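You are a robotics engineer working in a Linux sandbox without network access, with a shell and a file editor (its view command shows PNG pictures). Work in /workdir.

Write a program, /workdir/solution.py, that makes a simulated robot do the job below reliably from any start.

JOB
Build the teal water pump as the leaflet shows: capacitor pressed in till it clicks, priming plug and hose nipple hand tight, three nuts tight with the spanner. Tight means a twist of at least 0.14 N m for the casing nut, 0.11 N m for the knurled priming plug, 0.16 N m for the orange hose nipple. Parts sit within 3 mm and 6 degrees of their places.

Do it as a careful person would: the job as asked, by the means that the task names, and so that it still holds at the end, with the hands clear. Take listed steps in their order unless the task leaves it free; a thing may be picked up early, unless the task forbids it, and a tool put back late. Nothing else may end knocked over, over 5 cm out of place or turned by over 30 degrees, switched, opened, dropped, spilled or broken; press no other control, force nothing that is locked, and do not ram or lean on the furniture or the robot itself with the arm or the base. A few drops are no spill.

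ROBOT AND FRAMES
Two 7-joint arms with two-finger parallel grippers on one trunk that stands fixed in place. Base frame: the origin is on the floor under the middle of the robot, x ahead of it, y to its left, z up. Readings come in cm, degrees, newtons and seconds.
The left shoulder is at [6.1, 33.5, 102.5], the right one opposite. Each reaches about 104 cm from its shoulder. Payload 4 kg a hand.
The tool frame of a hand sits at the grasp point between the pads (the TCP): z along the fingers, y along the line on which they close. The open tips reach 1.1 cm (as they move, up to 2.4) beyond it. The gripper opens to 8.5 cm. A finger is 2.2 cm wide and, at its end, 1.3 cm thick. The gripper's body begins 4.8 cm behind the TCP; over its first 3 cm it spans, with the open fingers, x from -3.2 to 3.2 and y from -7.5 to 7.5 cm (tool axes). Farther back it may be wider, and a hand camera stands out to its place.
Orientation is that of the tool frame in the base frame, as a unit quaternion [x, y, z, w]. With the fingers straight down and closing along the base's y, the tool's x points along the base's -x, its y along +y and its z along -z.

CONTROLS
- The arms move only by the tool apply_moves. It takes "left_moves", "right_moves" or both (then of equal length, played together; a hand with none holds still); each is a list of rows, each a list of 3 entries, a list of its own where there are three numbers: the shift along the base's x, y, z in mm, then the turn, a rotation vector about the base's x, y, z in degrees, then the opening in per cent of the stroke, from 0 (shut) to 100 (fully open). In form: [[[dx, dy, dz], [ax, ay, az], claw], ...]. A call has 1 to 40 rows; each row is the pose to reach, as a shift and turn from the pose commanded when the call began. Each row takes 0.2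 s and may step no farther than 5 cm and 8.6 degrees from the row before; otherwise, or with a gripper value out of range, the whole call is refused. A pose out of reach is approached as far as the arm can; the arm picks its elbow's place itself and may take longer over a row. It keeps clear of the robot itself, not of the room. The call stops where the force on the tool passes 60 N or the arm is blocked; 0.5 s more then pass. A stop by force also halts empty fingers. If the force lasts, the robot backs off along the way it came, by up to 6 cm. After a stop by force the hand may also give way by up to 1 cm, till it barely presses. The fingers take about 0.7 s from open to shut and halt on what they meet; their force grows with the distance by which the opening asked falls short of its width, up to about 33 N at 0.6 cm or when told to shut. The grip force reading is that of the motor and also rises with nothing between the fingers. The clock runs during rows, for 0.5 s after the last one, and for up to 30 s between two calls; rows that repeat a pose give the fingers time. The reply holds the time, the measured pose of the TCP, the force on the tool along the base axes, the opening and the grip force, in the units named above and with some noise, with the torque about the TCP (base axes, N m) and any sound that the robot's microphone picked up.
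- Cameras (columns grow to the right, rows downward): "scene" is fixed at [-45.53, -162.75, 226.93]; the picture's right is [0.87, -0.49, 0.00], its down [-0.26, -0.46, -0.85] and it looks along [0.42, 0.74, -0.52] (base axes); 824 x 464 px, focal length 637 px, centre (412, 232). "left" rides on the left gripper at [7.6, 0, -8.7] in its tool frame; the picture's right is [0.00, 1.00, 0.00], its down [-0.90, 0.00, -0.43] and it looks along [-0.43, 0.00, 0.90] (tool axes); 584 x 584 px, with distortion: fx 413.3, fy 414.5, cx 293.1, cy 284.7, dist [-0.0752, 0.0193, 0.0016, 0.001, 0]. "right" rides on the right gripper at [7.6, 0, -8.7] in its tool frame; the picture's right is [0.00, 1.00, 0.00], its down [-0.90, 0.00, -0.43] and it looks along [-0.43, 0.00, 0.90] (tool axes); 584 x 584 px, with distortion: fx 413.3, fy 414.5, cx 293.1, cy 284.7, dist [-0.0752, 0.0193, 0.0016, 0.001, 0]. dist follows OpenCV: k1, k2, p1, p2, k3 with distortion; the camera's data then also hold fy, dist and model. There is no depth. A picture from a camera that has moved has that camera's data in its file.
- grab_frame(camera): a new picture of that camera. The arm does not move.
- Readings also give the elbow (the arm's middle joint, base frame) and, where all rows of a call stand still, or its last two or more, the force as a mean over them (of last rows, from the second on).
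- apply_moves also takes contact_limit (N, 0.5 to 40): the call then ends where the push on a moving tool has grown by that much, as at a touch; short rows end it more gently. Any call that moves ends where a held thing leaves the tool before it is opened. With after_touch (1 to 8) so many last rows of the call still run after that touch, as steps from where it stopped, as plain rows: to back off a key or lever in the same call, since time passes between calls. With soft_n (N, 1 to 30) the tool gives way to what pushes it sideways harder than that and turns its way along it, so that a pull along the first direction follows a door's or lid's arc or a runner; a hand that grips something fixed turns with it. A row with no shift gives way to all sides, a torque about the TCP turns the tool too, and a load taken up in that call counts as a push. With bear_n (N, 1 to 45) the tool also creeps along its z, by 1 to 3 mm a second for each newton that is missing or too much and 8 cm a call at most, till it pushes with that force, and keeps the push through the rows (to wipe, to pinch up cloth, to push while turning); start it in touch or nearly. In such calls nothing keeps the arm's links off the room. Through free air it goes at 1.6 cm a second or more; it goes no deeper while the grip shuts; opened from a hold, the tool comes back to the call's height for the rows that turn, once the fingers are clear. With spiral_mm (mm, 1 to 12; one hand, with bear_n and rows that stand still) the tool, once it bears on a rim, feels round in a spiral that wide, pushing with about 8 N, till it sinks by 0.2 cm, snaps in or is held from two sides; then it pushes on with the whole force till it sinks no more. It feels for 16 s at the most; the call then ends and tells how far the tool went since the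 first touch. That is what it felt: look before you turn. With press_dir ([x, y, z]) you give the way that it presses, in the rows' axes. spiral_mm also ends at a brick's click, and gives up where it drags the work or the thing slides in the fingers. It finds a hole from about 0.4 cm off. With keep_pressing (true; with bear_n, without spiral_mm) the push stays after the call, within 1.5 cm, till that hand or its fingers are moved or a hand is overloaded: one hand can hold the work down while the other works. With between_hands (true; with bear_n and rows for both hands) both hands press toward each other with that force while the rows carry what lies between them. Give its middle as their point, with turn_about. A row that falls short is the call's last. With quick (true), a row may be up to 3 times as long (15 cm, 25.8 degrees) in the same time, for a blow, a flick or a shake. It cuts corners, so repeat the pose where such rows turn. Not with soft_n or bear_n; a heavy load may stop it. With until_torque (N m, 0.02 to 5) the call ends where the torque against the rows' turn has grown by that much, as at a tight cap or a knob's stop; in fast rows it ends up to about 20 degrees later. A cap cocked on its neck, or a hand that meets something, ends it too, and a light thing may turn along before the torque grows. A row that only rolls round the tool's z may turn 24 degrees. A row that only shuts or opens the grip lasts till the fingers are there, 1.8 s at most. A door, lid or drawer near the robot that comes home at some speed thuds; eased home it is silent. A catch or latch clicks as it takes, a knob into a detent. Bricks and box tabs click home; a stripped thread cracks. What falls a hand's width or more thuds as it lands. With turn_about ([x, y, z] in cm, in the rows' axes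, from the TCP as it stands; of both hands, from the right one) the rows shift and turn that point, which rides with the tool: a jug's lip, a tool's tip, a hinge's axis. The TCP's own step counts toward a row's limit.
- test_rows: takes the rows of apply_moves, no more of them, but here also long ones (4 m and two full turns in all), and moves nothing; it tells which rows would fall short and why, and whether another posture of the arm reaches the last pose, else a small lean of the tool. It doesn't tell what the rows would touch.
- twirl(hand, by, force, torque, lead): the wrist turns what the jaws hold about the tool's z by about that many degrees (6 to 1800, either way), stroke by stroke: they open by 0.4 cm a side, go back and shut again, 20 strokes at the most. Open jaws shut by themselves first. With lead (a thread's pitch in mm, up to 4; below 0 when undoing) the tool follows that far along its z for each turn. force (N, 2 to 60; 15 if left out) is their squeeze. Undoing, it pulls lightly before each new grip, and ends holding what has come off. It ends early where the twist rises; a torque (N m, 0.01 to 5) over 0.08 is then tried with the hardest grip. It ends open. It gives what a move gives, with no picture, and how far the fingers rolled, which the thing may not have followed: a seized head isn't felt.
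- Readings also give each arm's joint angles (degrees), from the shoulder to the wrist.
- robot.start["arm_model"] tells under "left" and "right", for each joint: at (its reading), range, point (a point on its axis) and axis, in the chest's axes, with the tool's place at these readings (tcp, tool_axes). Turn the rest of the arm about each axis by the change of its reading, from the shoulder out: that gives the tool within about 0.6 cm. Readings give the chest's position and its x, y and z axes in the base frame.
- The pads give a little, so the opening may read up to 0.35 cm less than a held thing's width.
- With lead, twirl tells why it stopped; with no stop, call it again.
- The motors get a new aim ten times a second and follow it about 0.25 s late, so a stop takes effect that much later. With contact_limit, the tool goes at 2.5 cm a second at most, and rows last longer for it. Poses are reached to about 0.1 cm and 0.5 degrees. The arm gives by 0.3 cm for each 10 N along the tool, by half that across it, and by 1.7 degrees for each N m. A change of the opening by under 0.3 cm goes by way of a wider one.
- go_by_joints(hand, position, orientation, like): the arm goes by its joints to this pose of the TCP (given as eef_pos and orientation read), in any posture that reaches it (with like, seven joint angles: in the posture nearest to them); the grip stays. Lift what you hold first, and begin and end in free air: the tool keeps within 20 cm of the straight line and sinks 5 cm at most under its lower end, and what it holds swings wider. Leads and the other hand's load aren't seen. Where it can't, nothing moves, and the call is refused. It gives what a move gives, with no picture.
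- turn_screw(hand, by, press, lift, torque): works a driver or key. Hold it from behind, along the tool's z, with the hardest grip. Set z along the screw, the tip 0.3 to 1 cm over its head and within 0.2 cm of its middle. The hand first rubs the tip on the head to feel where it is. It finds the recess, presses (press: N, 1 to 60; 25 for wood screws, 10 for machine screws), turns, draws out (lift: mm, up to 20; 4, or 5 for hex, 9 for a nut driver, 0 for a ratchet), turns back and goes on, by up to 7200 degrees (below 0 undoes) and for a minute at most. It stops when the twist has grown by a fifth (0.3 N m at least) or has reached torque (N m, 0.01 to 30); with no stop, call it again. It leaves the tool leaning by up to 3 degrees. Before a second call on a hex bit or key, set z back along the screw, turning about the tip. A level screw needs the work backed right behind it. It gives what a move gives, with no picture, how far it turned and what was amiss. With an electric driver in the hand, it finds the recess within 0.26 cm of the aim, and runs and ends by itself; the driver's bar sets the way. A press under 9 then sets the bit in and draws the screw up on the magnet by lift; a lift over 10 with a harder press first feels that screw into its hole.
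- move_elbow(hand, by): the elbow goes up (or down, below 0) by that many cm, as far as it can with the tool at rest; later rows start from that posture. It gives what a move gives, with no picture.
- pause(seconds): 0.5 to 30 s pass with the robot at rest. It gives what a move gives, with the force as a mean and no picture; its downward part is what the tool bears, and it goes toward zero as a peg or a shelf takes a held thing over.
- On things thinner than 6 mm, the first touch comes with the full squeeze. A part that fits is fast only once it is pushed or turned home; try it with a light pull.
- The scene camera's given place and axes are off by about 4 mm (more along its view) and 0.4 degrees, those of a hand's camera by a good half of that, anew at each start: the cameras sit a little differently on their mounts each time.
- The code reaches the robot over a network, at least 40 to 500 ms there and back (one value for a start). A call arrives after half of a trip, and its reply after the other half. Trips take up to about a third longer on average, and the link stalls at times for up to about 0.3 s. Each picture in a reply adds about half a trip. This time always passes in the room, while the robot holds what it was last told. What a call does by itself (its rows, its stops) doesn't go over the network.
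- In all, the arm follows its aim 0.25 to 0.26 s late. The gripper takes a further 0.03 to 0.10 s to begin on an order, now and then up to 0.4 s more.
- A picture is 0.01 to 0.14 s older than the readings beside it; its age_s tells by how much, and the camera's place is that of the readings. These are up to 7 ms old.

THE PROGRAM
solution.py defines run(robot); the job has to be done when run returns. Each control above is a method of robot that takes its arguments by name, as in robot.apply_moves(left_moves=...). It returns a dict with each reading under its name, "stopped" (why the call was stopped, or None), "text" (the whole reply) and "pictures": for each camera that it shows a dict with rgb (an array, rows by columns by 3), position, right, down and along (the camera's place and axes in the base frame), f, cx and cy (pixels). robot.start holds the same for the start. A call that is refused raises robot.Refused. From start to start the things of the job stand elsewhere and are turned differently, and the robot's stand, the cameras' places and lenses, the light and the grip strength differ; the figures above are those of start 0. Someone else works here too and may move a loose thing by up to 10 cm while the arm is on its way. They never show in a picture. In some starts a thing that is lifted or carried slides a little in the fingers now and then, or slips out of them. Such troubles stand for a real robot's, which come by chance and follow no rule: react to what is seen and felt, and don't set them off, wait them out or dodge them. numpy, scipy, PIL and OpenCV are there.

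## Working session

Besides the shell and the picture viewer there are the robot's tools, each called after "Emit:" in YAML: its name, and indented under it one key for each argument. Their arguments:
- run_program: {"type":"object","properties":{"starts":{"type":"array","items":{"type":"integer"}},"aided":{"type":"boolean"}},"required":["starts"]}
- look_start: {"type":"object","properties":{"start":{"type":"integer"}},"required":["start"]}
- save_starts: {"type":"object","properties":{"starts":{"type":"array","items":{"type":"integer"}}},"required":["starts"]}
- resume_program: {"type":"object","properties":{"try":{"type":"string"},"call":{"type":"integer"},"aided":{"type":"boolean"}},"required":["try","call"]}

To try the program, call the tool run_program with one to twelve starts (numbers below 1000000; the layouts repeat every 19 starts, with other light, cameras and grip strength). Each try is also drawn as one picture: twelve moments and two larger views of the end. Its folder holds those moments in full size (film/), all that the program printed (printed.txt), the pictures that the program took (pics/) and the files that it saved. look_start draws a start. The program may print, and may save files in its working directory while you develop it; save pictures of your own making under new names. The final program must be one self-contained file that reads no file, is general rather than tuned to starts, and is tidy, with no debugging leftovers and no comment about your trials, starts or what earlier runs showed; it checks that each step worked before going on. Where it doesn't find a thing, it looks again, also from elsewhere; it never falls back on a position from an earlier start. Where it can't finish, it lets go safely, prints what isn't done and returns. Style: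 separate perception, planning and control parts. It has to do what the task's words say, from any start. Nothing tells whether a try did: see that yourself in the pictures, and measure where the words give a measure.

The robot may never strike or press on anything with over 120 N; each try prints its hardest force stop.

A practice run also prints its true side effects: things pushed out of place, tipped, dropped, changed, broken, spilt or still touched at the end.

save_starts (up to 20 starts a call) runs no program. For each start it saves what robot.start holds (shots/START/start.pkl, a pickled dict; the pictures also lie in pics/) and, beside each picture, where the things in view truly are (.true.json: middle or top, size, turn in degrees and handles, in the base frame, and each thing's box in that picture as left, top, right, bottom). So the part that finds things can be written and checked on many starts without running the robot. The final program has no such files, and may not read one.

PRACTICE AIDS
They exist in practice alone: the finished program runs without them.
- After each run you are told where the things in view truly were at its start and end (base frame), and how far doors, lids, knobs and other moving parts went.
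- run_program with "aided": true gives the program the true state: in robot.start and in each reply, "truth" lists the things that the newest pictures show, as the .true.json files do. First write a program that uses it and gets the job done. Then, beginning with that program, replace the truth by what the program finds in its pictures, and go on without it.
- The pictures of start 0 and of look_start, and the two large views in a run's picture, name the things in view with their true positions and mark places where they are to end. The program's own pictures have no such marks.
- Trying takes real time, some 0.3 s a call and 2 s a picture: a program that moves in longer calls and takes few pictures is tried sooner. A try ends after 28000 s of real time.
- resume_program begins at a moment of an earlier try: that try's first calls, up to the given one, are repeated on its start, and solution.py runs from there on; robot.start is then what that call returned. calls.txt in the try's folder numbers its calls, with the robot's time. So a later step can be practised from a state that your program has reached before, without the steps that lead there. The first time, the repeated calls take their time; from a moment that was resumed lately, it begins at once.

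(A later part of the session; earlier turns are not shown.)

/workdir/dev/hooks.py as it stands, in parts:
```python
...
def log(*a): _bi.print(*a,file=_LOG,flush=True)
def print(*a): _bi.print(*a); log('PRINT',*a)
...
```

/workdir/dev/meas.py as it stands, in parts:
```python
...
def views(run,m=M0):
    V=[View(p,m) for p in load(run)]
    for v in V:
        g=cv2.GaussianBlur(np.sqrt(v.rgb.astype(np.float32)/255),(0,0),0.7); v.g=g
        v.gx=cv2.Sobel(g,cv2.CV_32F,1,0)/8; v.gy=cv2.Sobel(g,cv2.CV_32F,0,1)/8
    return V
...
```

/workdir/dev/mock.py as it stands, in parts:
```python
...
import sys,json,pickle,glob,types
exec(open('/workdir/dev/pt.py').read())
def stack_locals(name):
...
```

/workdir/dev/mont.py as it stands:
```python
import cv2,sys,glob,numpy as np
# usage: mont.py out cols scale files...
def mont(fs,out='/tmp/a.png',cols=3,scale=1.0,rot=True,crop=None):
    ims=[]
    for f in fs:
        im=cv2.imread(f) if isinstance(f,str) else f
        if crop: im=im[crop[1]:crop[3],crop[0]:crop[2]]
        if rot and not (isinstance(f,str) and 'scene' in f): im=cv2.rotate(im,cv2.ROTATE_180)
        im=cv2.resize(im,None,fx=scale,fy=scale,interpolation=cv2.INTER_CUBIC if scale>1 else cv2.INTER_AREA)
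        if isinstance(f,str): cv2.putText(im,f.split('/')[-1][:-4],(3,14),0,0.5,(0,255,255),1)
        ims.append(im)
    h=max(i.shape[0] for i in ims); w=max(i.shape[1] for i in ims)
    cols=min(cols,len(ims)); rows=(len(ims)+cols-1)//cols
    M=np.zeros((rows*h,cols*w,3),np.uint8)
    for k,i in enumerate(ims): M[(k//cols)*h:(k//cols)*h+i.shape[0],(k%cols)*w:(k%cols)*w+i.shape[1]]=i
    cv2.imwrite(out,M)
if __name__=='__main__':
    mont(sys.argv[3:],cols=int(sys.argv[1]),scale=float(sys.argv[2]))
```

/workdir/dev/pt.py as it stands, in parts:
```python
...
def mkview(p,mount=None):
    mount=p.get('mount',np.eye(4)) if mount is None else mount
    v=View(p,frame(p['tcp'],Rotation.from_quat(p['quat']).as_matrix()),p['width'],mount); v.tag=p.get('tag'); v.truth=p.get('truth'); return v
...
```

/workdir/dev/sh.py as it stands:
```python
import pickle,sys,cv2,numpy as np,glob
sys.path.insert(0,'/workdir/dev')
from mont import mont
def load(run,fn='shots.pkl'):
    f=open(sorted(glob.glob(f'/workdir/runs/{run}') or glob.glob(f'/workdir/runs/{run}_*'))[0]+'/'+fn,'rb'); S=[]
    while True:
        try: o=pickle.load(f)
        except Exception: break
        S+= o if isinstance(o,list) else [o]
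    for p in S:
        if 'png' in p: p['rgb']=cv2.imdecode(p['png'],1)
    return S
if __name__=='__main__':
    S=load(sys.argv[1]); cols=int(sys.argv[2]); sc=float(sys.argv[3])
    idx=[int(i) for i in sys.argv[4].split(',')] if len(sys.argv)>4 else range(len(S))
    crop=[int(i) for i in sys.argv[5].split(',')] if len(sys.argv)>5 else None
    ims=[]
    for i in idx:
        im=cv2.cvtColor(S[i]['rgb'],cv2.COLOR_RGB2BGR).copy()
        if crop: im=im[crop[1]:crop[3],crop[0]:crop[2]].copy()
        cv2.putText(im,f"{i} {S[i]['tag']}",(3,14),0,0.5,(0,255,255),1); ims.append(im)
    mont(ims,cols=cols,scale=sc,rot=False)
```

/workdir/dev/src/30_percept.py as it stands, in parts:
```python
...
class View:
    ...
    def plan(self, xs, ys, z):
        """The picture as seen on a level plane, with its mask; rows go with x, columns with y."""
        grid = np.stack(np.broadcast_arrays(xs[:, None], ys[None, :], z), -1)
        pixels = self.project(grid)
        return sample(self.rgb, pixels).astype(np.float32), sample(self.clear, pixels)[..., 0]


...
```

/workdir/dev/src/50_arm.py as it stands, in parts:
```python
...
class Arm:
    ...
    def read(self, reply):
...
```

Emit:
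run_program:
  starts: [0,2,3,5,7,9,12,13,15,16,17]
  aided: true

```text
start 0: the program ran to its end; ended at 857 s after 452 calls; force stops 0; side effects: none; picture: runs/028_start0/film.png
truly, at the start (base frame, cm): teal pump housing middle [74.6, 29.9, 81.4], turned -90.0 degrees; pump rotor middle [80.2, 56.5, 82.3], turned -95.0 degrees; pump bearing middle [57.4, 43.0, 75.5], turned -96.0 degrees; end shield middle [74.0, 43.7, 75.3], turned -87.0 degrees; red gasket middle [58.3, 52.1, 76.1], turned -96.0 degrees; shaft seal middle [56.8, 37.0, 75.7], turned -96.0 degrees; brass impeller middle [56.1, 30.0, 75.7], turned -96.0 degrees; teal pump casing middle [80.5, 14.8, 77.1], turned -101.0 degrees; pump capacitor middle [68.5, 6.2, 78.7], turned -90.0 degrees; casing nut middle [60.9, 19.8, 75.5], turned -82.0 degrees; casing nut middle [61.5, 15.3, 75.5], turned -82.0 degrees; casing nut middle [62.1, 10.8, 75.5], turned -82.0 degrees; knurled priming plug middle [68.5, 19.9, 76.1], turned -90.0 degrees; orange hose nipple middle [68.5, 13.5, 77.2], turned -90.0 degrees; pump parts board middle [57.3, 42.2, 75.0], turned -96.0 degrees; spanner middle [55.3, 9.4, 75.8], turned -92.0 degrees
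truly, at the end (base frame, cm): teal pump housing middle [74.6, 29.9, 81.4], turned -90.0 degrees; pump rotor middle [80.0, 56.5, 82.3], turned -94.0 degrees; pump bearing middle [58.7, 42.2, 75.5], turned -105.0 degrees; end shield middle [74.1, 43.9, 75.3], turned -86.0 degrees; red gasket middle [65.6, 39.6, 75.4], turned -89.0 degrees; shaft seal middle [61.0, 34.7, 75.7], turned -106.0 degrees; brass impeller middle [56.1, 30.0, 75.7], turned -96.0 degrees; teal pump casing middle [80.8, 15.7, 77.1], turned -94.0 degrees; pump capacitor middle [67.7, -0.8, 76.9], turned 49.0 degrees; casing nut middle [71.4, 24.5, 74.6], turned -20.0 degrees; casing nut middle [66.9, 27.1, 74.3], turned -69.0 degrees; casing nut middle [66.8, 23.6, 74.3], turned -12.0 degrees; knurled priming plug middle [68.7, 20.8, 76.9], turned -91.0 degrees; orange hose nipple middle [64.5, 13.1, 75.6], turned -176.0 degrees; spanner rest middle [55.3, 9.4, 74.8], turned -92.0 degrees; spanner middle [58.8, 13.6, 75.0], turned -94.0 degrees
rss 386 real 668 calls 451 t 856.7 cpu 47

start 2: the program ran to its end; ended at 907 s after 478 calls; force stops 0; side effects: none; picture: runs/028_start2/film.png
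truly, at the start (base frame, cm): teal pump housing middle [75.3, 30.2, 81.4], turned -87.0 degrees; pump rotor middle [84.1, 44.6, 82.3], turned -123.0 degrees; pump bearing middle [57.0, 45.9, 75.5], turned -89.0 degrees; end shield middle [70.7, 44.9, 75.3], turned -95.0 degrees; red gasket middle [56.9, 55.1, 76.1], turned -89.0 degrees; shaft seal middle [57.1, 39.9, 75.7], turned -89.0 degrees; brass impeller middle [57.2, 32.9, 75.7], turned -89.0 degrees; teal pump casing middle [80.8, 11.6, 77.1], turned -70.0 degrees; pump capacitor middle [67.7, 3.4, 78.7], turned -90.0 degrees; casing nut middle [61.5, 15.4, 75.5], turned -90.0 degrees; casing nut middle [61.5, 10.9, 75.5], turned -90.0 degrees; knurled priming plug middle [67.8, 17.1, 76.1], turned -90.0 degrees; orange hose nipple middle [67.8, 10.7, 77.2], turned -90.0 degrees; left rim clip middle [56.8, -63.0, 74.8], turned to 110.0 degrees (shut 0.0, open 110.0); pump parts board middle [57.0, 45.1, 75.0], turned -89.0 degrees; front guard middle [62.0, -72.0, 76.8], turned -90.0 degrees
truly, at the end (base frame, cm): teal pump housing middle [75.3, 30.2, 81.4], turned -87.0 degrees; pump rotor middle [68.6, 53.0, 76.2], turned 119.0 degrees; end shield middle [68.3, 40.4, 75.3], turned -74.0 degrees; brass impeller middle [57.3, 30.7, 75.7], turned -87.0 degrees; teal pump casing middle [80.2, 12.1, 77.1], turned -72.0 degrees; pump capacitor middle [72.3, 7.6, 75.5], turned 23.0 degrees; casing nut middle [61.5, 15.5, 75.5], turned -89.0 degrees; casing nut middle [69.6, 27.1, 74.3], turned -90.0 degrees; casing nut middle [61.7, 6.6, 75.7], turned -78.0 degrees; knurled priming plug middle [67.3, 17.0, 76.1], turned -88.0 degrees; orange hose nipple middle [72.2, 14.7, 75.6], turned 71.0 degrees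; spanner middle [56.2, 13.4, 75.4], turned -99.0 degrees; spanner rest middle [54.6, 13.6, 74.8], turned -75.0 degrees; nut holder middle [61.5, 10.9, 74.7], turned -90.0 degrees; fittings holder middle [67.4, 9.9, 74.9], turned -89.0 degrees; red test lead middle [62.4, -5.2, 74.2]
truly, parts that move: left rim clip turns from 0 (shut) to 110 (open) degrees: 110 at the start, 110 to 110 on the way, 110 at the end
rss 387 real 703 calls 478 t 907.1 cpu 48

start 3: the program ran to its end; ended at 861 s after 441 calls; force stops 0; side effects: none; picture: runs/028_start3/film.png
truly, at the start (base frame, cm): teal pump housing middle [77.5, 31.2, 81.4], turned -91.0 degrees; pump rotor middle [73.8, 56.0, 82.3], turned -83.0 degrees; pump bearing middle [57.4, 41.5, 75.5], turned -93.0 degrees; end shield middle [71.8, 44.7, 75.3], turned -90.0 degrees; red gasket middle [57.9, 50.7, 76.1], turned -93.0 degrees; shaft seal middle [57.1, 35.5, 75.7], turned -93.0 degrees; brass impeller middle [56.7, 28.6, 75.7], turned -93.0 degrees; teal pump casing middle [81.0, 8.3, 77.1], turned -77.0 degrees; pump capacitor middle [69.0, 2.6, 78.7], turned -86.0 degrees; casing nut middle [60.8, 13.8, 75.5], turned -90.0 degrees; casing nut middle [60.8, 9.3, 75.5], turned -90.0 degrees; casing nut middle [60.8, 4.8, 75.5], turned -90.0 degrees; knurled priming plug middle [68.1, 16.2, 76.1], turned -86.0 degrees; orange hose nipple middle [68.5, 9.8, 77.2], turned -86.0 degrees; pump parts board middle [57.4, 40.7, 75.0], turned -93.0 degrees; spanner middle [52.4, 12.4, 75.8], turned -95.0 degrees
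truly, at the end (base frame, cm): teal pump housing middle [77.5, 31.2, 81.4], turned -91.0 degrees; pump rotor middle [72.8, 55.3, 82.4], turned -86.0 degrees; pump bearing middle [66.6, 35.7, 74.5], turned -148.0 degrees; end shield middle [79.2, 43.0, 75.3], turned -87.0 degrees; red gasket middle [57.5, 50.7, 76.1], turned -94.0 degrees; shaft seal middle [60.1, 34.4, 75.7], turned -99.0 degrees; brass impeller middle [56.4, 28.4, 75.7], turned -92.0 degrees; teal pump casing middle [77.1, 18.3, 77.1], turned -82.0 degrees; pump capacitor middle [69.1, 2.5, 78.7], turned -84.0 degrees; casing nut middle [60.8, 13.5, 75.7], turned -89.0 degrees; casing nut middle [61.4, 10.3, 75.5], turned -90.0 degrees; casing nut middle [60.8, 4.8, 75.5], turned -82.0 degrees; knurled priming plug middle [68.1, 16.2, 76.1], turned -74.0 degrees; orange hose nipple middle [68.6, 9.8, 77.2], turned -86.0 degrees; spanner rest middle [52.4, 12.4, 74.8], turned -95.0 degrees; spanner middle [57.2, 15.9, 74.4], turned -94.0 degrees
rss 391 real 650 calls 441 t 860.9 cpu 45

start 5: the program ran to its end; ended at 1072 s after 473 calls; force stops 0; side effects: pm rotor was dropped, not set down; pm casing was dropped, not set down; pm impeller was dropped, not set down; picture: runs/028_start5/film.png
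truly, at the start (base frame, cm): teal pump housing middle [75.6, 30.1, 81.4], turned -86.0 degrees; pump rotor middle [82.8, 52.4, 82.3], turned -98.0 degrees; pump bearing middle [58.5, 42.2, 75.5], turned -90.0 degrees; end shield middle [71.8, 44.7, 75.3], turned -90.0 degrees; red gasket middle [58.5, 51.4, 76.1], turned -90.0 degrees; shaft seal middle [58.5, 36.2, 75.7], turned -90.0 degrees; brass impeller middle [58.5, 29.2, 75.7], turned -90.0 degrees; teal pump casing middle [82.4, 14.0, 77.1], turned -81.0 degrees; pump capacitor middle [69.3, 4.0, 78.7], turned -83.0 degrees; casing nut middle [60.2, 10.2, 75.5], turned -85.0 degrees; casing nut middle [60.6, 5.7, 75.5], turned -85.0 degrees; knurled priming plug middle [67.7, 17.6, 76.1], turned -83.0 degrees; orange hose nipple middle [68.5, 11.2, 77.2], turned -83.0 degrees; pump parts board middle [58.5, 41.4, 75.0], turned -90.0 degrees; spanner middle [52.3, 15.2, 75.8], turned -99.0 degrees; spanner rest middle [52.3, 15.2, 74.8], turned -99.0 degrees
truly, at the end (base frame, cm): teal pump housing middle [75.5, 30.0, 81.4], turned -86.0 degrees; shaft seal middle [59.0, 36.2, 75.7], turned -90.0 degrees; brass impeller middle [58.6, 29.0, 75.7], turned -88.0 degrees; teal pump casing middle [80.1, 16.5, 77.1], turned -87.0 degrees; pump capacitor middle [69.3, 3.9, 78.7], turned -74.0 degrees; casing nut middle [60.1, 14.8, 75.7], turned -75.0 degrees; casing nut middle [60.1, 10.2, 75.5], turned -79.0 degrees; casing nut middle [67.9, 21.0, 74.3], turned -75.0 degrees; knurled priming plug middle [67.6, 17.6, 76.1], turned -52.0 degrees; orange hose nipple middle [68.4, 11.2, 77.2], turned -83.0 degrees; spanner middle [53.5, 14.8, 75.4], turned -131.0 degrees; spanner rest middle [52.3, 15.2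, 74.8], turned -99.0 degrees; nut holder middle [60.2, 10.2, 74.7], turned -85.0 degrees; fittings holder middle [68.4, 10.4, 74.9], turned -83.0 degrees; red test lead middle [62.4, -5.2, 74.2]; pump parts board middle [58.5, 41.4, 75.0], turned -90.0 degrees
rss 385 real 739 calls 473 t 1071.4 cpu 47

start 7: the program ran to its end; ended at 976 s after 483 calls; force stops 0; side effects: none; picture: runs/028_start7/film.png
truly, at the start (base frame, cm): teal pump housing middle [75.1, 30.7, 81.4], turned -94.0 degrees; pump rotor middle [84.8, 55.2, 82.3], turned -70.0 degrees; pump bearing middle [56.3, 43.4, 75.5], turned -88.0 degrees; end shield middle [70.5, 45.4, 75.3], turned -87.0 degrees; red gasket middle [56.0, 52.6, 76.1], turned -88.0 degrees; shaft seal middle [56.4, 37.4, 75.7], turned -88.0 degrees; brass impeller middle [56.6, 30.4, 75.7], turned -88.0 degrees; teal pump casing middle [81.2, 14.6, 77.1], turned -107.0 degrees; pump capacitor middle [69.4, 5.3, 78.7], turned -81.0 degrees; casing nut middle [60.7, 17.1, 75.5], turned -86.0 degrees; casing nut middle [61.1, 12.6, 75.5], turned -86.0 degrees; casing nut middle [61.4, 8.1, 75.5], turned -86.0 degrees; knurled priming plug middle [67.2, 18.8, 76.1], turned -81.0 degrees; orange hose nipple middle [68.3, 12.5, 77.2], turned -81.0 degrees; spanner middle [54.1, 11.3, 75.8], turned -81.0 degrees; spanner rest middle [54.1, 11.3, 74.8], turned -81.0 degrees
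truly, at the end (base frame, cm): teal pump housing middle [74.9, 30.3, 81.4], turned -94.0 degrees; red gasket middle [55.6, 52.5, 76.1], turned -94.0 degrees; shaft seal middle [56.4, 37.2, 75.7], turned -86.0 degrees; brass impeller middle [56.4, 30.4, 75.7], turned -87.0 degrees; teal pump casing middle [81.3, 17.5, 77.1], turned -99.0 degrees; pump capacitor middle [71.4, 0.4, 76.4], turned 127.0 degrees; casing nut middle [60.7, 17.0, 75.5], turned -84.0 degrees; casing nut middle [61.1, 12.6, 75.5], turned -85.0 degrees; casing nut middle [61.9, 8.5, 75.7], turned -61.0 degrees; knurled priming plug middle [67.2, 18.8, 76.1], turned -71.0 degrees; orange hose nipple middle [68.2, 12.5, 77.2], turned -69.0 degrees; spanner middle [51.8, 12.4, 74.6], turned -25.0 degrees; spanner rest middle [54.1, 11.3, 74.8], turned -81.0 degrees; nut holder middle [61.1, 12.6, 74.7], turned -86.0 degrees; fittings holder middle [68.4, 11.7, 74.9], turned -81.0 degrees; red test lead middle [62.4, -5.2, 74.2]
rss 410 real 738 calls 483 t 975.9 cpu 47

start 9: the program ran to its end; ended at 1044 s after 469 calls; force stops 0; side effects: none; picture: runs/028_start9/film.png
truly, at the start (base frame, cm): teal pump housing middle [73.0, 30.4, 81.4], turned -87.0 degrees; pump rotor middle [83.0, 51.7, 82.3], turned -93.0 degrees; pump bearing middle [55.6, 42.2, 75.5], turned -94.0 degrees; end shield middle [71.8, 44.7, 75.3], turned -90.0 degrees; red gasket middle [56.2, 51.4, 76.1], turned -94.0 degrees; shaft seal middle [55.3, 36.2, 75.7], turned -94.0 degrees; brass impeller middle [54.9, 29.2, 75.7], turned -94.0 degrees; teal pump casing middle [80.3, 13.1, 77.1], turned -101.0 degrees; pump capacitor middle [68.8, 6.0, 78.7], turned -83.0 degrees; knurled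 priming plug middle [67.2, 19.6, 76.1], turned -83.0 degrees; orange hose nipple middle [67.9, 13.3, 77.2], turned -83.0 degrees; pump parts board middle [55.6, 41.4, 75.0], turned -94.0 degrees; left rim clip middle [56.8, -63.0, 74.8], turned to 110.0 degrees (shut 0.0, open 110.0); front guard middle [62.0, -72.0, 76.8], turned -90.0 degrees; black test lead middle [62.4, -29.2, 74.2]; rotor rest middle [83.0, 51.7, 75.3], turned -93.0 degrees
truly, at the end (base frame, cm): teal pump housing middle [73.0, 30.4, 81.4], turned -87.0 degrees; pump rotor middle [70.0, 53.5, 76.2], turned 59.0 degrees; end shield middle [71.8, 44.6, 75.3], turned -90.0 degrees; shaft seal middle [55.9, 36.1, 75.7], turned -103.0 degrees; brass impeller middle [59.5, 29.4, 75.7], turned -91.0 degrees; teal pump casing middle [80.0, 14.0, 77.1], turned -103.0 degrees; pump capacitor middle [68.2, 0.6, 76.4], turned 31.0 degrees; casing nut middle [61.4, 17.2, 75.5], turned -89.0 degrees; casing nut middle [61.4, 12.6, 75.5], turned -84.0 degrees; casing nut middle [65.2, 18.3, 76.1], turned -78.0 degrees; knurled priming plug middle [67.2, 19.7, 76.1], turned -67.0 degrees; orange hose nipple middle [67.9, 13.2, 77.2], turned -74.0 degrees; spanner middle [54.5, 8.3, 75.4], turned -119.0 degrees; spanner rest middle [53.9, 9.1, 74.8], turned -100.0 degrees; nut holder middle [61.4, 12.6, 74.7], turned -89.0 degrees; fittings holder middle [68.0, 12.5, 74.9], turned -83.0 degrees
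truly, parts that move: left rim clip turns from 0 (shut) to 110 (open) degrees: 110 at the start, 110 to 110 on the way, 110 at the end
rss 388 real 731 calls 469 t 1043.5 cpu 49

start 12: the program ran to its end; ended at 999 s after 498 calls; force stops 0; side effects: pm impeller was dropped, not set down; pm capacitor was dropped, not set down; pm casing was dropped, not set down; picture: runs/028_start12/film.png
truly, at the start (base frame, cm): teal pump housing middle [76.1, 29.7, 81.4], turned -90.0 degrees; pump rotor middle [81.4, 55.6, 82.3], turned -92.0 degrees; pump bearing middle [57.3, 39.3, 75.5], turned -86.0 degrees; end shield middle [75.5, 44.1, 75.3], turned -91.0 degrees; red gasket middle [56.7, 48.5, 76.1], turned -86.0 degrees; shaft seal middle [57.8, 33.4, 75.7], turned -86.0 degrees; brass impeller middle [58.2, 26.4, 75.7], turned -86.0 degrees; teal pump casing middle [80.7, 12.2, 77.1], turned -66.0 degrees; pump capacitor middle [68.3, 5.3, 78.7], turned -86.0 degrees; casing nut middle [61.5, 17.2, 75.5], turned -90.0 degrees; casing nut middle [61.5, 12.7, 75.5], turned -90.0 degrees; casing nut middle [61.5, 8.2, 75.5], turned -90.0 degrees; knurled priming plug middle [67.4, 19.0, 76.1], turned -86.0 degrees; orange hose nipple middle [67.8, 12.6, 77.2], turned -86.0 degrees; spanner middle [55.6, 8.2, 75.8], turned -84.0 degrees; pump parts board middle [57.4, 38.5, 75.0], turned -86.0 degrees
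truly, at the end (base frame, cm): teal pump housing middle [76.1, 29.7, 81.4], turned -90.0 degrees; red gasket middle [56.1, 48.6, 76.1], turned -86.0 degrees; shaft seal middle [57.9, 33.3, 75.7], turned -80.0 degrees; brass impeller middle [65.8, 27.8, 74.7], turned -29.0 degrees; teal pump casing middle [80.3, 12.4, 77.1], turned -83.0 degrees; pump capacitor middle [73.2, 1.1, 75.5], turned -4.0 degrees; casing nut middle [67.7, 24.1, 74.3], turned -86.0 degrees; casing nut middle [61.4, 12.7, 75.5], turned -88.0 degrees; knurled priming plug middle [67.3, 19.0, 76.1], turned -80.0 degrees; orange hose nipple middle [62.9, 16.2, 76.8], turned -25.0 degrees; spanner middle [55.6, 8.4, 75.8], turned -92.0 degrees; spanner rest middle [55.6, 8.2, 74.8], turned -84.0 degrees; nut holder middle [61.4, 12.7, 74.7], turned -89.0 degrees; fittings holder middle [67.5, 11.8, 74.9], turned -89.0 degrees; red test lead middle [62.4, -5.2, 74.2]; pump parts board middle [57.4, 38.5, 75.0], turned -86.0 degrees
rss 400 real 731 calls 498 t 998.8 cpu 47

start 13: the program ran to its end; ended at 1091 s after 482 calls; force stops 0; side effects: pm gasket is still touched; picture: runs/028_start13/film.png
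truly, at the start (base frame, cm): teal pump housing middle [75.6, 30.5, 81.4], turned -88.0 degrees; pump rotor middle [83.2, 49.0, 82.3], turned -80.0 degrees; pump bearing middle [58.7, 41.2, 75.5], turned -91.0 degrees; end shield middle [71.8, 44.7, 75.3], turned -90.0 degrees; red gasket middle [58.8, 50.4, 76.1], turned -91.0 degrees; shaft seal middle [58.6, 35.2, 75.7], turned -91.0 degrees; brass impeller middle [58.5, 28.2, 75.7], turned -91.0 degrees; teal pump casing middle [82.1, 15.0, 77.1], turned -83.0 degrees; pump capacitor middle [71.4, 6.1, 78.7], turned -78.0 degrees; casing nut middle [61.0, 14.2, 75.5], turned -88.0 degrees; casing nut middle [61.2, 9.7, 75.5], turned -88.0 degrees; casing nut middle [61.3, 5.2, 75.5], turned -88.0 degrees; knurled priming plug middle [68.7, 19.5, 76.1], turned -78.0 degrees; orange hose nipple middle [70.0, 13.3, 77.2], turned -78.0 degrees; pump parts board middle [58.7, 40.4, 75.0], turned -91.0 degrees; spanner middle [55.0, 5.6, 75.8], turned -96.0 degrees
truly, at the end (base frame, cm): teal pump housing middle [75.6, 30.3, 81.4], turned -87.0 degrees; pump rotor middle [71.7, 37.5, 76.2], turned -59.0 degrees; pump bearing middle [69.9, 31.5, 74.5], turned 102.0 degrees; end shield middle [71.6, 44.8, 75.3], turned -90.0 degrees; red gasket middle [6.5, 13.4, 9.1], turned 141.0 degrees; shaft seal middle [65.0, 32.7, 74.7], turned -94.0 degrees; brass impeller middle [58.4, 28.4, 75.7], turned -90.0 degrees; teal pump casing middle [81.2, 15.4, 77.1], turned -82.0 degrees; pump capacitor middle [71.2, 6.3, 78.7], turned -82.0 degrees; casing nut middle [61.0, 14.1, 75.5], turned -98.0 degrees; casing nut middle [61.5, 9.6, 75.7], turned -79.0 degrees; casing nut middle [61.3, 5.2, 75.5], turned -76.0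 degrees; knurled priming plug middle [70.6, 26.1, 75.1], turned -12.0 degrees; orange hose nipple middle [69.9, 13.2, 77.2], turned -78.0 degrees; spanner middle [55.8, 4.7, 75.8], turned -100.0 degrees; spanner rest middle [55.0, 5.6, 74.8], turned -96.0 degrees
rss 386 real 751 calls 482 t 1090.1 cpu 49

start 15: the program ran to its end; ended at 858 s after 435 calls; force stops 0; side effects: none; picture: runs/028_start15/film.png
truly, at the start (base frame, cm): teal pump housing middle [77.5, 31.1, 81.4], turned -87.0 degrees; pump rotor middle [74.0, 55.4, 82.3], turned -93.0 degrees; pump bearing middle [57.1, 46.1, 75.5], turned -91.0 degrees; end shield middle [71.8, 44.7, 75.3], turned -90.0 degrees; red gasket middle [57.3, 55.3, 76.1], turned -91.0 degrees; shaft seal middle [57.0, 40.1, 75.7], turned -91.0 degrees; brass impeller middle [56.8, 33.1, 75.7], turned -91.0 degrees; teal pump casing middle [82.2, 15.3, 77.1], turned -88.0 degrees; pump capacitor middle [68.3, 3.2, 78.7], turned -92.0 degrees; casing nut middle [61.5, 24.5, 75.5], turned -84.0 degrees; casing nut middle [62.0, 20.0, 75.5], turned -84.0 degrees; casing nut middle [62.5, 15.6, 75.5], turned -84.0 degrees; knurled priming plug middle [68.7, 16.9, 76.1], turned -92.0 degrees; orange hose nipple middle [68.5, 10.5, 77.2], turned -92.0 degrees; pump parts board middle [57.1, 45.3, 75.0], turned -91.0 degrees; left rim clip middle [56.8, -63.0, 74.8], turned to 110.0 degrees (shut 0.0, open 110.0)
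truly, at the end (base frame, cm): teal pump housing middle [77.5, 31.1, 81.4], turned -87.0 degrees; pump rotor middle [63.8, 60.1, 76.1], turned -133.0 degrees; end shield middle [71.8, 44.6, 75.3], turned -90.0 degrees; red gasket middle [57.2, 55.3, 76.1], turned -91.0 degrees; shaft seal middle [68.0, 34.0, 74.7], turned -93.0 degrees; brass impeller middle [62.9, 32.3, 75.4], turned -89.0 degrees; teal pump casing middle [82.0, 16.4, 77.1], turned -83.0 degrees; pump capacitor middle [68.6, 3.1, 78.7], turned -94.0 degrees; casing nut middle [62.4, 24.0, 75.8], turned -113.0 degrees; casing nut middle [62.3, 20.3, 75.7], turned -84.0 degrees; casing nut middle [62.4, 15.4, 75.5], turned -67.0 degrees; knurled priming plug middle [68.6, 16.9, 76.1], turned -100.0 degrees; orange hose nipple middle [68.5, 10.5, 77.2], turned -92.0 degrees; spanner rest middle [54.1, 19.8, 74.8], turned -105.0 degrees; nut holder middle [61.7, 19.9, 74.7], turned -81.0 degrees; fittings holder middle [68.5, 9.7, 74.9], turned -92.0 degrees
truly, parts that move: left rim clip turns from 0 (shut) to 110 (open) degrees: 110 at the start, 110 to 110 on the way, 110 at the end
rss 391 real 637 calls 435 t 858.2 cpu 46

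start 16: the program ran to its end; ended at 1002 s after 467 calls; force stops 0; side effects: pm impeller was dropped, not set down; pm shield was dropped, not set down; pm capacitor was dropped, not set down; pm rotor was dropped, not set down; picture: runs/028_start16/film.png
truly, at the start (base frame, cm): teal pump housing middle [76.0, 30.7, 81.4], turned -86.0 degrees; pump rotor middle [83.3, 46.7, 82.3], turned -98.0 degrees; pump bearing middle [57.5, 42.9, 75.5], turned -88.0 degrees; end shield middle [71.8, 44.7, 75.3], turned -90.0 degrees; red gasket middle [57.3, 52.1, 76.1], turned -88.0 degrees; shaft seal middle [57.7, 36.9, 75.7], turned -88.0 degrees; brass impeller middle [57.9, 29.9, 75.7], turned -88.0 degrees; teal pump casing middle [82.9, 11.0, 77.1], turned -80.0 degrees; pump capacitor middle [69.9, 2.8, 78.7], turned -91.0 degrees; casing nut middle [63.2, 16.1, 75.5], turned -91.0 degrees; casing nut middle [63.1, 11.6, 75.5], turned -91.0 degrees; casing nut middle [63.0, 7.1, 75.5], turned -91.0 degrees; knurled priming plug middle [70.3, 16.5, 76.1], turned -91.0 degrees; orange hose nipple middle [70.1, 10.1, 77.2], turned -91.0 degrees; pump parts board middle [57.6, 42.1, 75.0], turned -88.0 degrees; spanner middle [56.0, 9.0, 75.8], turned -88.0 degrees
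truly, at the end (base frame, cm): teal pump housing middle [75.9, 30.6, 81.4], turned -86.0 degrees; pump rotor middle [70.8, 36.8, 76.2], turned -73.0 degrees; pump bearing middle [67.6, 34.4, 74.5], turned -86.0 degrees; end shield middle [71.8, 44.7, 75.3], turned -90.0 degrees; red gasket middle [56.8, 52.6, 76.1], turned -90.0 degrees; brass impeller middle [66.2, 30.1, 74.7], turned -99.0 degrees; teal pump casing middle [82.1, 12.3, 77.1], turned -80.0 degrees; pump capacitor middle [74.8, 18.5, 75.5], turned 154.0 degrees; casing nut middle [63.2, 16.1, 75.5], turned -84.0 degrees; casing nut middle [63.1, 11.0, 75.7], turned -84.0 degrees; casing nut middle [63.2, 21.0, 74.3], turned 30.0 degrees; knurled priming plug middle [70.1, 16.3, 76.1], turned -104.0 degrees; orange hose nipple middle [70.0, 10.0, 77.2], turned -46.0 degrees; spanner middle [56.8, 8.7, 75.4], turned -115.0 degrees; spanner rest middle [56.0, 9.0, 74.8], turned -88.0 degrees; nut holder middle [63.1, 11.6, 74.7], turned -91.0 degrees
rss 411 real 695 calls 467 t 1001.2 cpu 46

start 17: the program ran to its end; ended at 893 s after 465 calls; force stops 0; side effects: none; picture: runs/028_start17/film.png
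truly, at the start (base frame, cm): teal pump housing middle [73.9, 30.8, 81.4], turned -89.0 degrees; pump rotor middle [85.6, 45.0, 82.3], turned -96.0 degrees; pump bearing middle [57.8, 46.6, 75.5], turned -94.0 degrees; end shield middle [73.9, 46.5, 75.3], turned -95.0 degrees; red gasket middle [58.4, 55.8, 76.1], turned -94.0 degrees; shaft seal middle [57.4, 40.6, 75.7], turned -94.0 degrees; brass impeller middle [56.9, 33.6, 75.7], turned -94.0 degrees; teal pump casing middle [81.8, 7.3, 77.1], turned -73.0 degrees; pump capacitor middle [69.2, 5.8, 78.7], turned -83.0 degrees; casing nut middle [61.5, 17.2, 75.5], turned -90.0 degrees; casing nut middle [61.5, 12.7, 75.5], turned -90.0 degrees; casing nut middle [61.5, 8.2, 75.5], turned -90.0 degrees; knurled priming plug middle [67.6, 19.4, 76.1], turned -83.0 degrees; orange hose nipple middle [68.3, 13.0, 77.2], turned -83.0 degrees; pump parts board middle [57.7, 45.8, 75.0], turned -94.0 degrees; red test lead middle [62.4, -5.2, 74.2]
truly, at the end (base frame, cm): teal pump housing middle [73.9, 30.8, 81.4], turned -89.0 degrees; pump rotor middle [76.1, 41.7, 76.2], turned -49.0 degrees; end shield middle [72.4, 47.2, 75.3], turned -98.0 degrees; brass impeller middle [63.6, 32.1, 75.0], turned -121.0 degrees; teal pump casing middle [80.5, 8.6, 77.1], turned -75.0 degrees; pump capacitor middle [69.1, 5.5, 78.7], turned -68.0 degrees; casing nut middle [61.0, 17.1, 75.5], turned -83.0 degrees; casing nut middle [61.3, 12.6, 75.5], turned -82.0 degrees; casing nut middle [61.5, 8.2, 75.5], turned -86.0 degrees; knurled priming plug middle [67.6, 19.3, 76.1], turned -70.0 degrees; orange hose nipple middle [68.3, 13.0, 77.2], turned -83.0 degrees; spanner rest middle [54.7, 19.3, 74.8], turned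 -75.0 degrees; nut holder middle [61.2, 12.7, 74.7], turned -87.0 degrees; fittings holder middle [68.4, 12.2, 74.9], turned -83.0 degrees; spanner middle [65.5, 26.7, 74.9], turned -104.0 degrees; red test lead middle [62.4, -5.2, 74.2]
rss 396 real 676 calls 465 t 892.8 cpu 46
```

```bash
cd /workdir; python3 - <<'E'
import glob,re,collections
D=collections.defaultdict(list)
for f in sorted(glob.glob('runs/028*/log.txt')):
    s=f.split('/')[1][9:]
    for l in open(f):
        if l.startswith(('NOFETCH','ERR','view failed')): print(s,l[:120].strip())
        m=re.match(r'DROP (\S+) (\S+) (\d) (?:home \[(.*?)\] now \[(.*?)\] yaw (\S+) tilt (\S+) z \[(.*?),.*pic (\d+)|UNSEEN)',l)
        if m:
            if m[4] is None: D[m[1]].append(f"{s}:{m[2][0]}{m[3]} UNSEEN"); continue
            h=[float(x) for x in m[4].split()]; c=[float(x) for x in m[5].split(',')]
            d=((h[0]-c[0])**2+(h[1]-c[1])**2)**.5
            D[m[1]].append(f"{s}/{m[9]}:{m[2][0]}{m[3]} d{d:.1f} t{m[7]} z{float(m[8])-74:.1f}")
for k,v in D.items(): print(k,' | '.join(v))
E
```

```text
0 view failed the arm met something on its way
0 view failed the arm met something on its way
0 view failed the arm met something on its way
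0 view failed the arm met something on its way
0 NOFETCH impeller it found no way there; nothing moved
0 view failed a place is out of the arm's reach
0 view failed a place is out of the arm's reach
0 view failed a place is out of the arm's reach
12 view failed the arm met something on its way
12 view failed a place is out of the arm's reach
12 view failed the arm met something on its way
12 view failed a place is out of the arm's reach
12 view failed a place is out of the arm's reach
12 view failed a place is out of the arm's reach
13 view failed the arm met something on its way
13 view failed the arm met something on its way
13 view failed the arm met something on its way
13 NOFETCH hose nipple the fingers met something
13 view failed a place is out of the arm's reach
15 view failed a place is out of the arm's reach
15 NOFETCH end shield the fingers did not close on it
15 ERR Traceback (most recent call last):
15 view failed the hand met something on its way
15 view failed the arm met something on its way
15 NOFETCH hose nipple the fingers met something
15 view failed the hand met something on its way
15 view failed a place is out of the arm's reach
15 view failed a place is out of the arm's reach
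16 view failed the arm met something on its way
16 view failed the arm met something on its way
16 ERR Traceback (most recent call last):
16 NOFETCH shaft seal it was not where it had been
16 view failed a place is out of the arm's reach
17 view failed a place is out of the arm's reach
17 view failed the arm met something on its way
17 view failed the arm met something on its way
17 view failed the hand met something on its way
17 view failed a place is out of the arm's reach
17 view failed the arm met something on its way
17 view failed the arm met something on its way
17 NOFETCH hose nipple the fingers met something
2 view failed a place is out of the arm's reach
2 view failed the arm met something on its way
2 ERR Traceback (most recent call last):
2 view failed the arm met something on its way
2 view failed a place is out of the arm's reach
2 view failed a place is out of the arm's reach
2 view failed a place is out of the arm's reach
3 view failed the arm met something on its way
3 NOFETCH end shield the fingers did not close on it
3 ERR Traceback (most recent call last):
3 view failed the arm met something on its way
3 NOFETCH hose nipple the fingers met something
3 view failed a place is out of the arm's reach
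3 view failed a place is out of the arm's reach
3 view failed a place is out of the arm's reach
5 view failed the arm met something on its way
5 view failed the arm met something on its way
5 view failed the arm met something on its way
5 view failed a place is out of the arm's reach
5 view failed the arm met something on its way
5 NOFETCH hose nipple the fingers met something
5 view failed a place is out of the arm's reach
7 view failed a place is out of the arm's reach
7 view failed the arm met something on its way
7 ERR Traceback (most recent call last):
7 view failed the arm met something on its way
7 view failed a place is out of the arm's reach
9 view failed a place is out of the arm's reach
9 view failed the arm met something on its way
9 ERR Traceback (most recent call last):
9 view failed the arm met something on its way
9 view failed a place is out of the arm's reach
9 view failed a place is out of the arm's reach
9 view failed a place is out of the arm's reach
capacitor 0/11:t0 d7.0 t180 z0.0 | 12/11:t2 d7.5 t90 z-0.6 | 13/11:r2 d0.3 t0 z1.8 | 15/11:r5 d0.2 t0 z1.8 | 16/11:t3 d16.0 t90 z-0.6 | 17/11:r3 d0.3 t0 z1.8 | 2/11:t2 d6.2 t90 z-0.6 | 3/11:r1 d0.1 t0 z1.8 | 5/11:r0 d0.1 t0 z1.8 | 7/11:r3 d5.2 t113 z-0.1 | 9/11:r5 d5.4 t113 z-0.6
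bearing 0/17:t0 d1.5 t0 z1.0 | 12/17:r4 d0.4 t0 z1.0 | 13/17:t4 d14.8 t180 z0.0 | 15/17:r4 d0.1 t0 z1.0 | 16/17:t5 d13.1 t0 z0.0 | 17/17:r5 d0.2 t0 z1.0 | 2/17:r3 d0.2 t0 z1.0 | 3/17:t6 d10.9 t180 z0.0 | 5/17:r1 d0.1 t0 z1.0 | 7/17:r5 d0.2 t0 z1.0 | 9/17:r2 d0.2 t0 z1.0
shield 0/22:r3 d1.0 t0 z0.0 | 12/22:r3 d0.9 t0 z0.0 | 13/23:r3 d1.1 t0 z0.0 | 16/22:r4 d1.0 t0 z0.0 | 17/22:t0 d1.0 t0 z0.0 | 2/22:t4 d4.3 t0 z0.0 | 5/22:r1 d0.9 t0 z0.0 | 7/22:r1 d1.3 t0 z0.0 | 9/22:r1 d1.0 t0 z0.0
gasket 0/27:t4 d14.5 t4 z0.9 | 12/28:r3 d0.6 t0 z2.0 | 13/28:t5 d15.2 t15 z-0.4 | 17/27:t0 d1.4 t0 z2.0 | 5/27:r0 d0.3 t0 z2.0
seal 0/32:t1 d4.7 t0 z1.0 | 12/33:r5 d0.1 t0 z1.0 | 13/33:t3 d6.8 t0 z0.0 | 15/25:t5 d12.5 t0 z0.0 | 17/30:r3 d0.1 t0 z1.0 | 2/29:r5 d0.1 t0 z1.0 | 3/25:t1 d3.2 t0 z1.0 | 5/31:t0 d0.5 t0 z1.0 | 7/29:r5 d0.1 t0 z1.0 | 9/29:t0 d0.6 t0 z1.0
nut 0/37:t5 d10.8 t0 z0.0 | 0/43:t5 d17.0 t0 z0.0 | 0/49:t6 d11.5 t90 z-0.3 | 12/45:t4 d9.3 t0 z0.0 | 12/51:r2 d0.0 t0 z1.2 | 12/57:t2 d7.8 t180 z0.0 | 13/45:r5 d0.0 t0 z1.2 | 13/51:r4 d0.3 t16 z1.1 | 13/57:r5 d0.1 t0 z1.2 | 15/36:r5 d0.0 t0 z1.2 | 15/42:r5 d0.7 t17 z1.1 | 15/48:r3 d1.2 t90 z0.9 | 16/37:r2 d0.4 t16 z1.2 | 16/43:r1 d0.1 t0 z1.2 | 16/49:t3 d14.0 t0 z0.0 | 17/41:r4 d0.0 t0 z1.2 | 17/47:r4 d0.0 t0 z1.2 | 17/53:r4 d0.1 t0 z1.2 | 2/41:t5 d18.2 t0 z0.0 | 2/47:r5 d0.4 t16 z1.1 | 2/53:r3 d0.2 t0 z1.2 | 3/37:r4 d0.3 t16 z1.2 | 3/43:r1 d0.1 t0 z1.2 | 3/49:t0 d1.2 t0 z1.2 | 5/43:r5 d0.4 t16 z1.2 | 5/49:r1 d0.1 t0 z1.2 | 5/55:t5 d17.0 t0 z0.0 | 7/41:r2 d0.0 t0 z1.2 | 7/47:t0 d0.7 t16 z1.1 | 7/53:r4 d0.0 t0 z1.2 | 9/41:r1 d0.1 t0 z1.2 | 9/47:r0 d0.0 t0 z1.2 | 9/53:t3 d10.9 t0 z1.8
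plug 0/55:t0 d0.9 t0 z1.8 | 12/63:r4 d0.0 t0 z1.0 | 13/63:t3 d6.9 t90 z-0.3 | 15/54:r4 d0.2 t0 z1.0 | 16/55:r4 d0.2 t0 z1.0 | 17/59:r0 d0.1 t0 z1.0 | 2/59:r4 d0.1 t0 z1.0 | 3/55:r2 d0.1 t0 z1.0 | 5/61:r3 d0.1 t0 z1.0 | 7/59:r2 d0.1 t0 z1.0 | 9/59:r2 d0.1 t0 z1.0
nipple 0/61:r4 d4.0 t93 z-0.3 | 12/69:r1 d5.9 t66 z0.0 | 16/61:t1 d0.1 t0 z0.9 | 2/65:r0 d7.2 t85 z-0.7 | 7/65:r4 d0.1 t0 z0.9 | 9/65:r2 d0.0 t0 z0.9
casing 0/67:r1 d1.2 t0 z0.0 | 12/75:r4 d0.8 t0 z0.0 | 13/70:r0 d0.3 t0 z0.0 | 15/61:r2 d1.0 t0 z0.0 | 16/67:r2 d0.9 t0 z0.0 | 17/66:r3 d0.9 t0 z0.0 | 2/71:r0 d0.6 t0 z0.0 | 3/62:t3 d10.0 t0 z0.0 | 5/68:r5 d2.3 t0 z0.0 | 7/71:r3 d2.2 t0 z0.0 | 9/71:r0 d0.5 t0 z0.0
spanner 0/73:t1 d4.6 t5 z-0.2 | 12/81:r4 d7.4 t2 z1.3 | 13/76:r1 d8.4 t2 z1.3 | 15/67:t6 d10.5 t174 z-0.2 | 16/73:r4 d8.0 t7 z-0.1 | 17/72:t5 d12.7 t5 z-0.2 | 2/77:r2 d8.3 t7 z0.0 | 3/68:t1 d5.7 t1 z-0.2 | 5/74:r4 d7.9 t7 z-0.1 | 7/77:t1 d6.5 t6 z-0.7 | 9/77:r2 d8.3 t7 z0.0
rotor 0/78:r0 d0.2 t0 z1.6 | 12/86:r0 d10.2 t100 z-1.6 | 13/81:t3 d16.3 t90 z-0.4 | 15/73:r3 d11.2 t90 z-0.9 | 16/78:t3 d15.9 t90 z-0.8 | 17/78:r0 d10.0 t90 z-0.3 | 2/82:r4 d17.6 t90 z-0.7 | 3/73:r2 d1.3 t9 z1.3 | 5/79:t6 d10.5 t90 z-0.7 | 7/82:t1 d12.3 t90 z-0.9 | 9/82:r1 d13.1 t90 z-0.3
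impeller 12/39:t5 d7.7 t180 z0.0 | 13/39:r0 d0.3 t0 z1.0 | 15/31:t2 d6.2 t14 z-0.1 | 16/31:t5 d8.3 t180 z0.0 | 17/36:t4 d6.8 t170 z-0.5 | 2/35:r1 d2.2 t0 z1.0 | 3/31:r3 d0.3 t0 z1.0 | 5/37:r4 d0.2 t0 z1.0 | 7/35:r3 d0.2 t0 z1.0 | 9/35:t2 d4.7 t0 z1.0
```

```bash
cd /workdir; grep -h -A12 "^ERR" runs/028_start{15,16,2}/log.txt | grep -E "Failed|Error|Refused" | head; grep -h -B2 "view failed the arm met" runs/028_start{0,12}/log.txt | grep go_by | sed -E 's/.* e[0-9]+ //' | cut -c1-150 | sort | uniq -c; grep -B8 "NOFETCH end shield" runs/028_start3/log.txt | cut -c1-200; python3 - <<'E'
exec(open('/workdir/dev/pt.py').read())
ims=[]
for s,i in ((12,11),(7,11),(0,11),(13,63),(0,61),(12,69),(2,65),(13,81),(12,86),(13,17),(12,39),(15,48)):
    S=load(f'028_start{s}'); p=S[i] if i<len(S) else S[-1]
    im=cv2.cvtColor(p['rgb'],cv2.COLOR_RGB2BGR)[100:460,112:472].copy(); cv2.putText(im,f'{s}/{i}',(3,14),0,.5,(0,255,255)); ims.append(im)
mont(ims,cols=4,scale=1,rot=False)
E
```

```text
    raise Failed("the arm met something on its way")
<run_path>.Failed: the arm met something on its way
    raise Failed("the arm met something on its way")
<run_path>.Failed: the arm met something on its way
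    raise Failed("the arm met something on its way")
<run_path>.Failed: the arm met something on its way
      1 the left forearm leant on something,up to 53 N | stopped (left hand): the arm was blocked (forearm on something outside); the commanded pose is now th
      1 the left forearm leant on something,up to 55 N | stopped (left hand): the arm was blocked (forearm on something outside); the commanded pose is now th
      1 the left forearm leant on something,up to 57 N | stopped (left hand): the arm was blocked (forearm on something outside); the commanded pose is now th
      2 the left forearm leant on something,up to 61 N | stopped (left hand): the arm was blocked (forearm on something outside); the commanded pose is now th
      1 the left forearm leant on something,up to 63 N | stopped (left hand): the arm was blocked (forearm on something outside); the commanded pose is now th
#96 apply [2] [0.0,0.0,0.0] r0.0 c68  t216.8 -> [70.69,44.73,82.34] y-0.1 l0.2 F[-0.1,0.4,0.4]M[-0.08,0.01,-0.17] T[-0.01,0.01,0.01] w5.82 g0.1 e36 
#98 picture 19 
    spot detect end shield (70.79,44.63,74.04) y-0.1 l0.0 s0.75
#99 apply [6] [-0.2,-0.7,-27.0] r0.1 c68 {'contact_limit': 6} t220.0 -> [70.9,44.71,79.65] y-0.1 l0.1 F[0.7,0.2,-0.2] T[-0.01,0.0,0.01] w5.82 g0.0 e36 
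#100 apply [6] [0.0,0.0,-12.7] r0.0 c68 {'contact_limit': 5} t221.8 -> [70.79,44.56,78.42] y-0.1 l0.3 F[-0.2,-0.6,0.0] T[-0.05,-0.03,0.05] w5.82 g0.1 e36 
#101 apply [4] [0.0,0.0,0.0] r0.0 c68  t223.2 -> [70.79,44.58,78.44] y-0.1 l0.3 F[0.7,0.3,0.0]M[-0.25,0.02,-0.01] T[-0.02,0.0,-0.02] w5.82 g0.0 e36 
#102 apply [2] [0.0,0.0,0.0] r0.0 c0  t224.8 -> [70.79,44.58,78.44] y-0.1 l0.3 F[-0.3,-0.1,0.0]M[-0.14,0.04,0.1] T[0.0,0.01,-0.03] w0.01 g33.0 e36 
#103 apply [2] [0.0,0.0,0.0] r0.0 c68  t226.4 -> [70.79,44.58,78.44] y-0.1 l0.3 F[-0.5,0.1,0.1]M[-0.04,0.07,-0.19] T[-0.01,0.01,-0.03] w5.83 g0.1 e36 
NOFETCH end shield the fingers did not close on it
```

View /tmp/a.png

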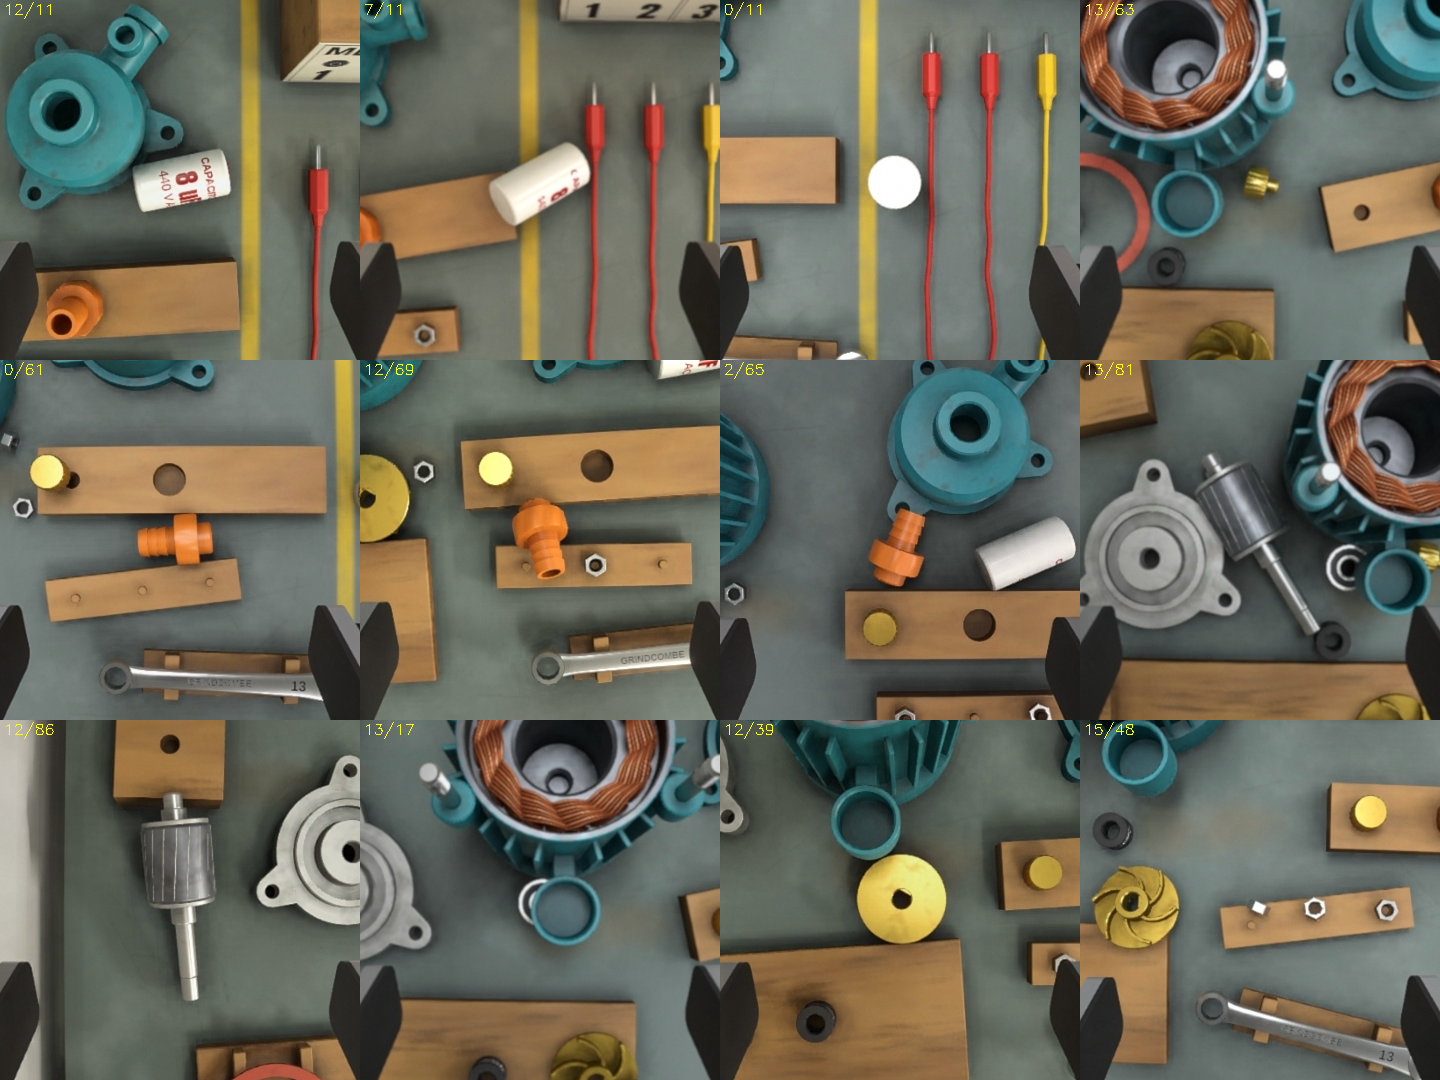

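```bash
cd /workdir
python3 - <<'E'
exec(open('/workdir/dev/pt.py').read())
ims=[]
for s,i,name,z,half in ((0,61,'nipple',75.6,3.2),(13,63,'plug',75.1,2),(17,78,'rotor',76.2,7.5),(12,11,'capacitor',75.5,4)):
    S=load(f'028_start{s}'); v=mkview(S[i]); t=[t for t in v.truth if t['name'].endswith(name)][0]; print(t)
    c=np.array(t['centre']); step=2*half/640
    g=np.arange(-half,half,step)[:640]
    im,_=v.plan(c[0]-g,c[1]-g,c[2]); im=cv2.cvtColor(im.astype(np.uint8),cv2.COLOR_RGB2BGR)
    ims.append((im,step))
angs=[0,0,0,0]
out=[]
for (im,step),a in zip(ims,angs):
    out.append(im)
mont(out,cols=4,scale=0.5,rot=False)
E
```

```text
{'name': 'orange hose nipple', 'centre': [64.5, 13.1, 75.6], 'size': [3.3, 3.3, 4.7], 'yaw': -176.0, 'tilt': 93, 'foot_top_z': [73.7, 77.6]}
{'name': 'knurled priming plug', 'centre': [70.6, 26.1, 75.1], 'size': [2.2, 2.2, 2.2], 'yaw': -12.0, 'tilt': 90, 'foot_top_z': [73.7, 76.5]}
{'name': 'pump rotor', 'centre': [76.1, 41.7, 76.2], 'size': [4.4, 4.4, 13.4], 'yaw': -49.0, 'tilt': 90, 'foot_top_z': [73.7, 78.7]}
{'name': 'pump capacitor', 'centre': [75.8, 5.9, 75.5], 'size': [3.0, 3.0, 5.8], 'yaw': -168.0, 'tilt': 90, 'foot_top_z': [73.4, 77.6]}
```

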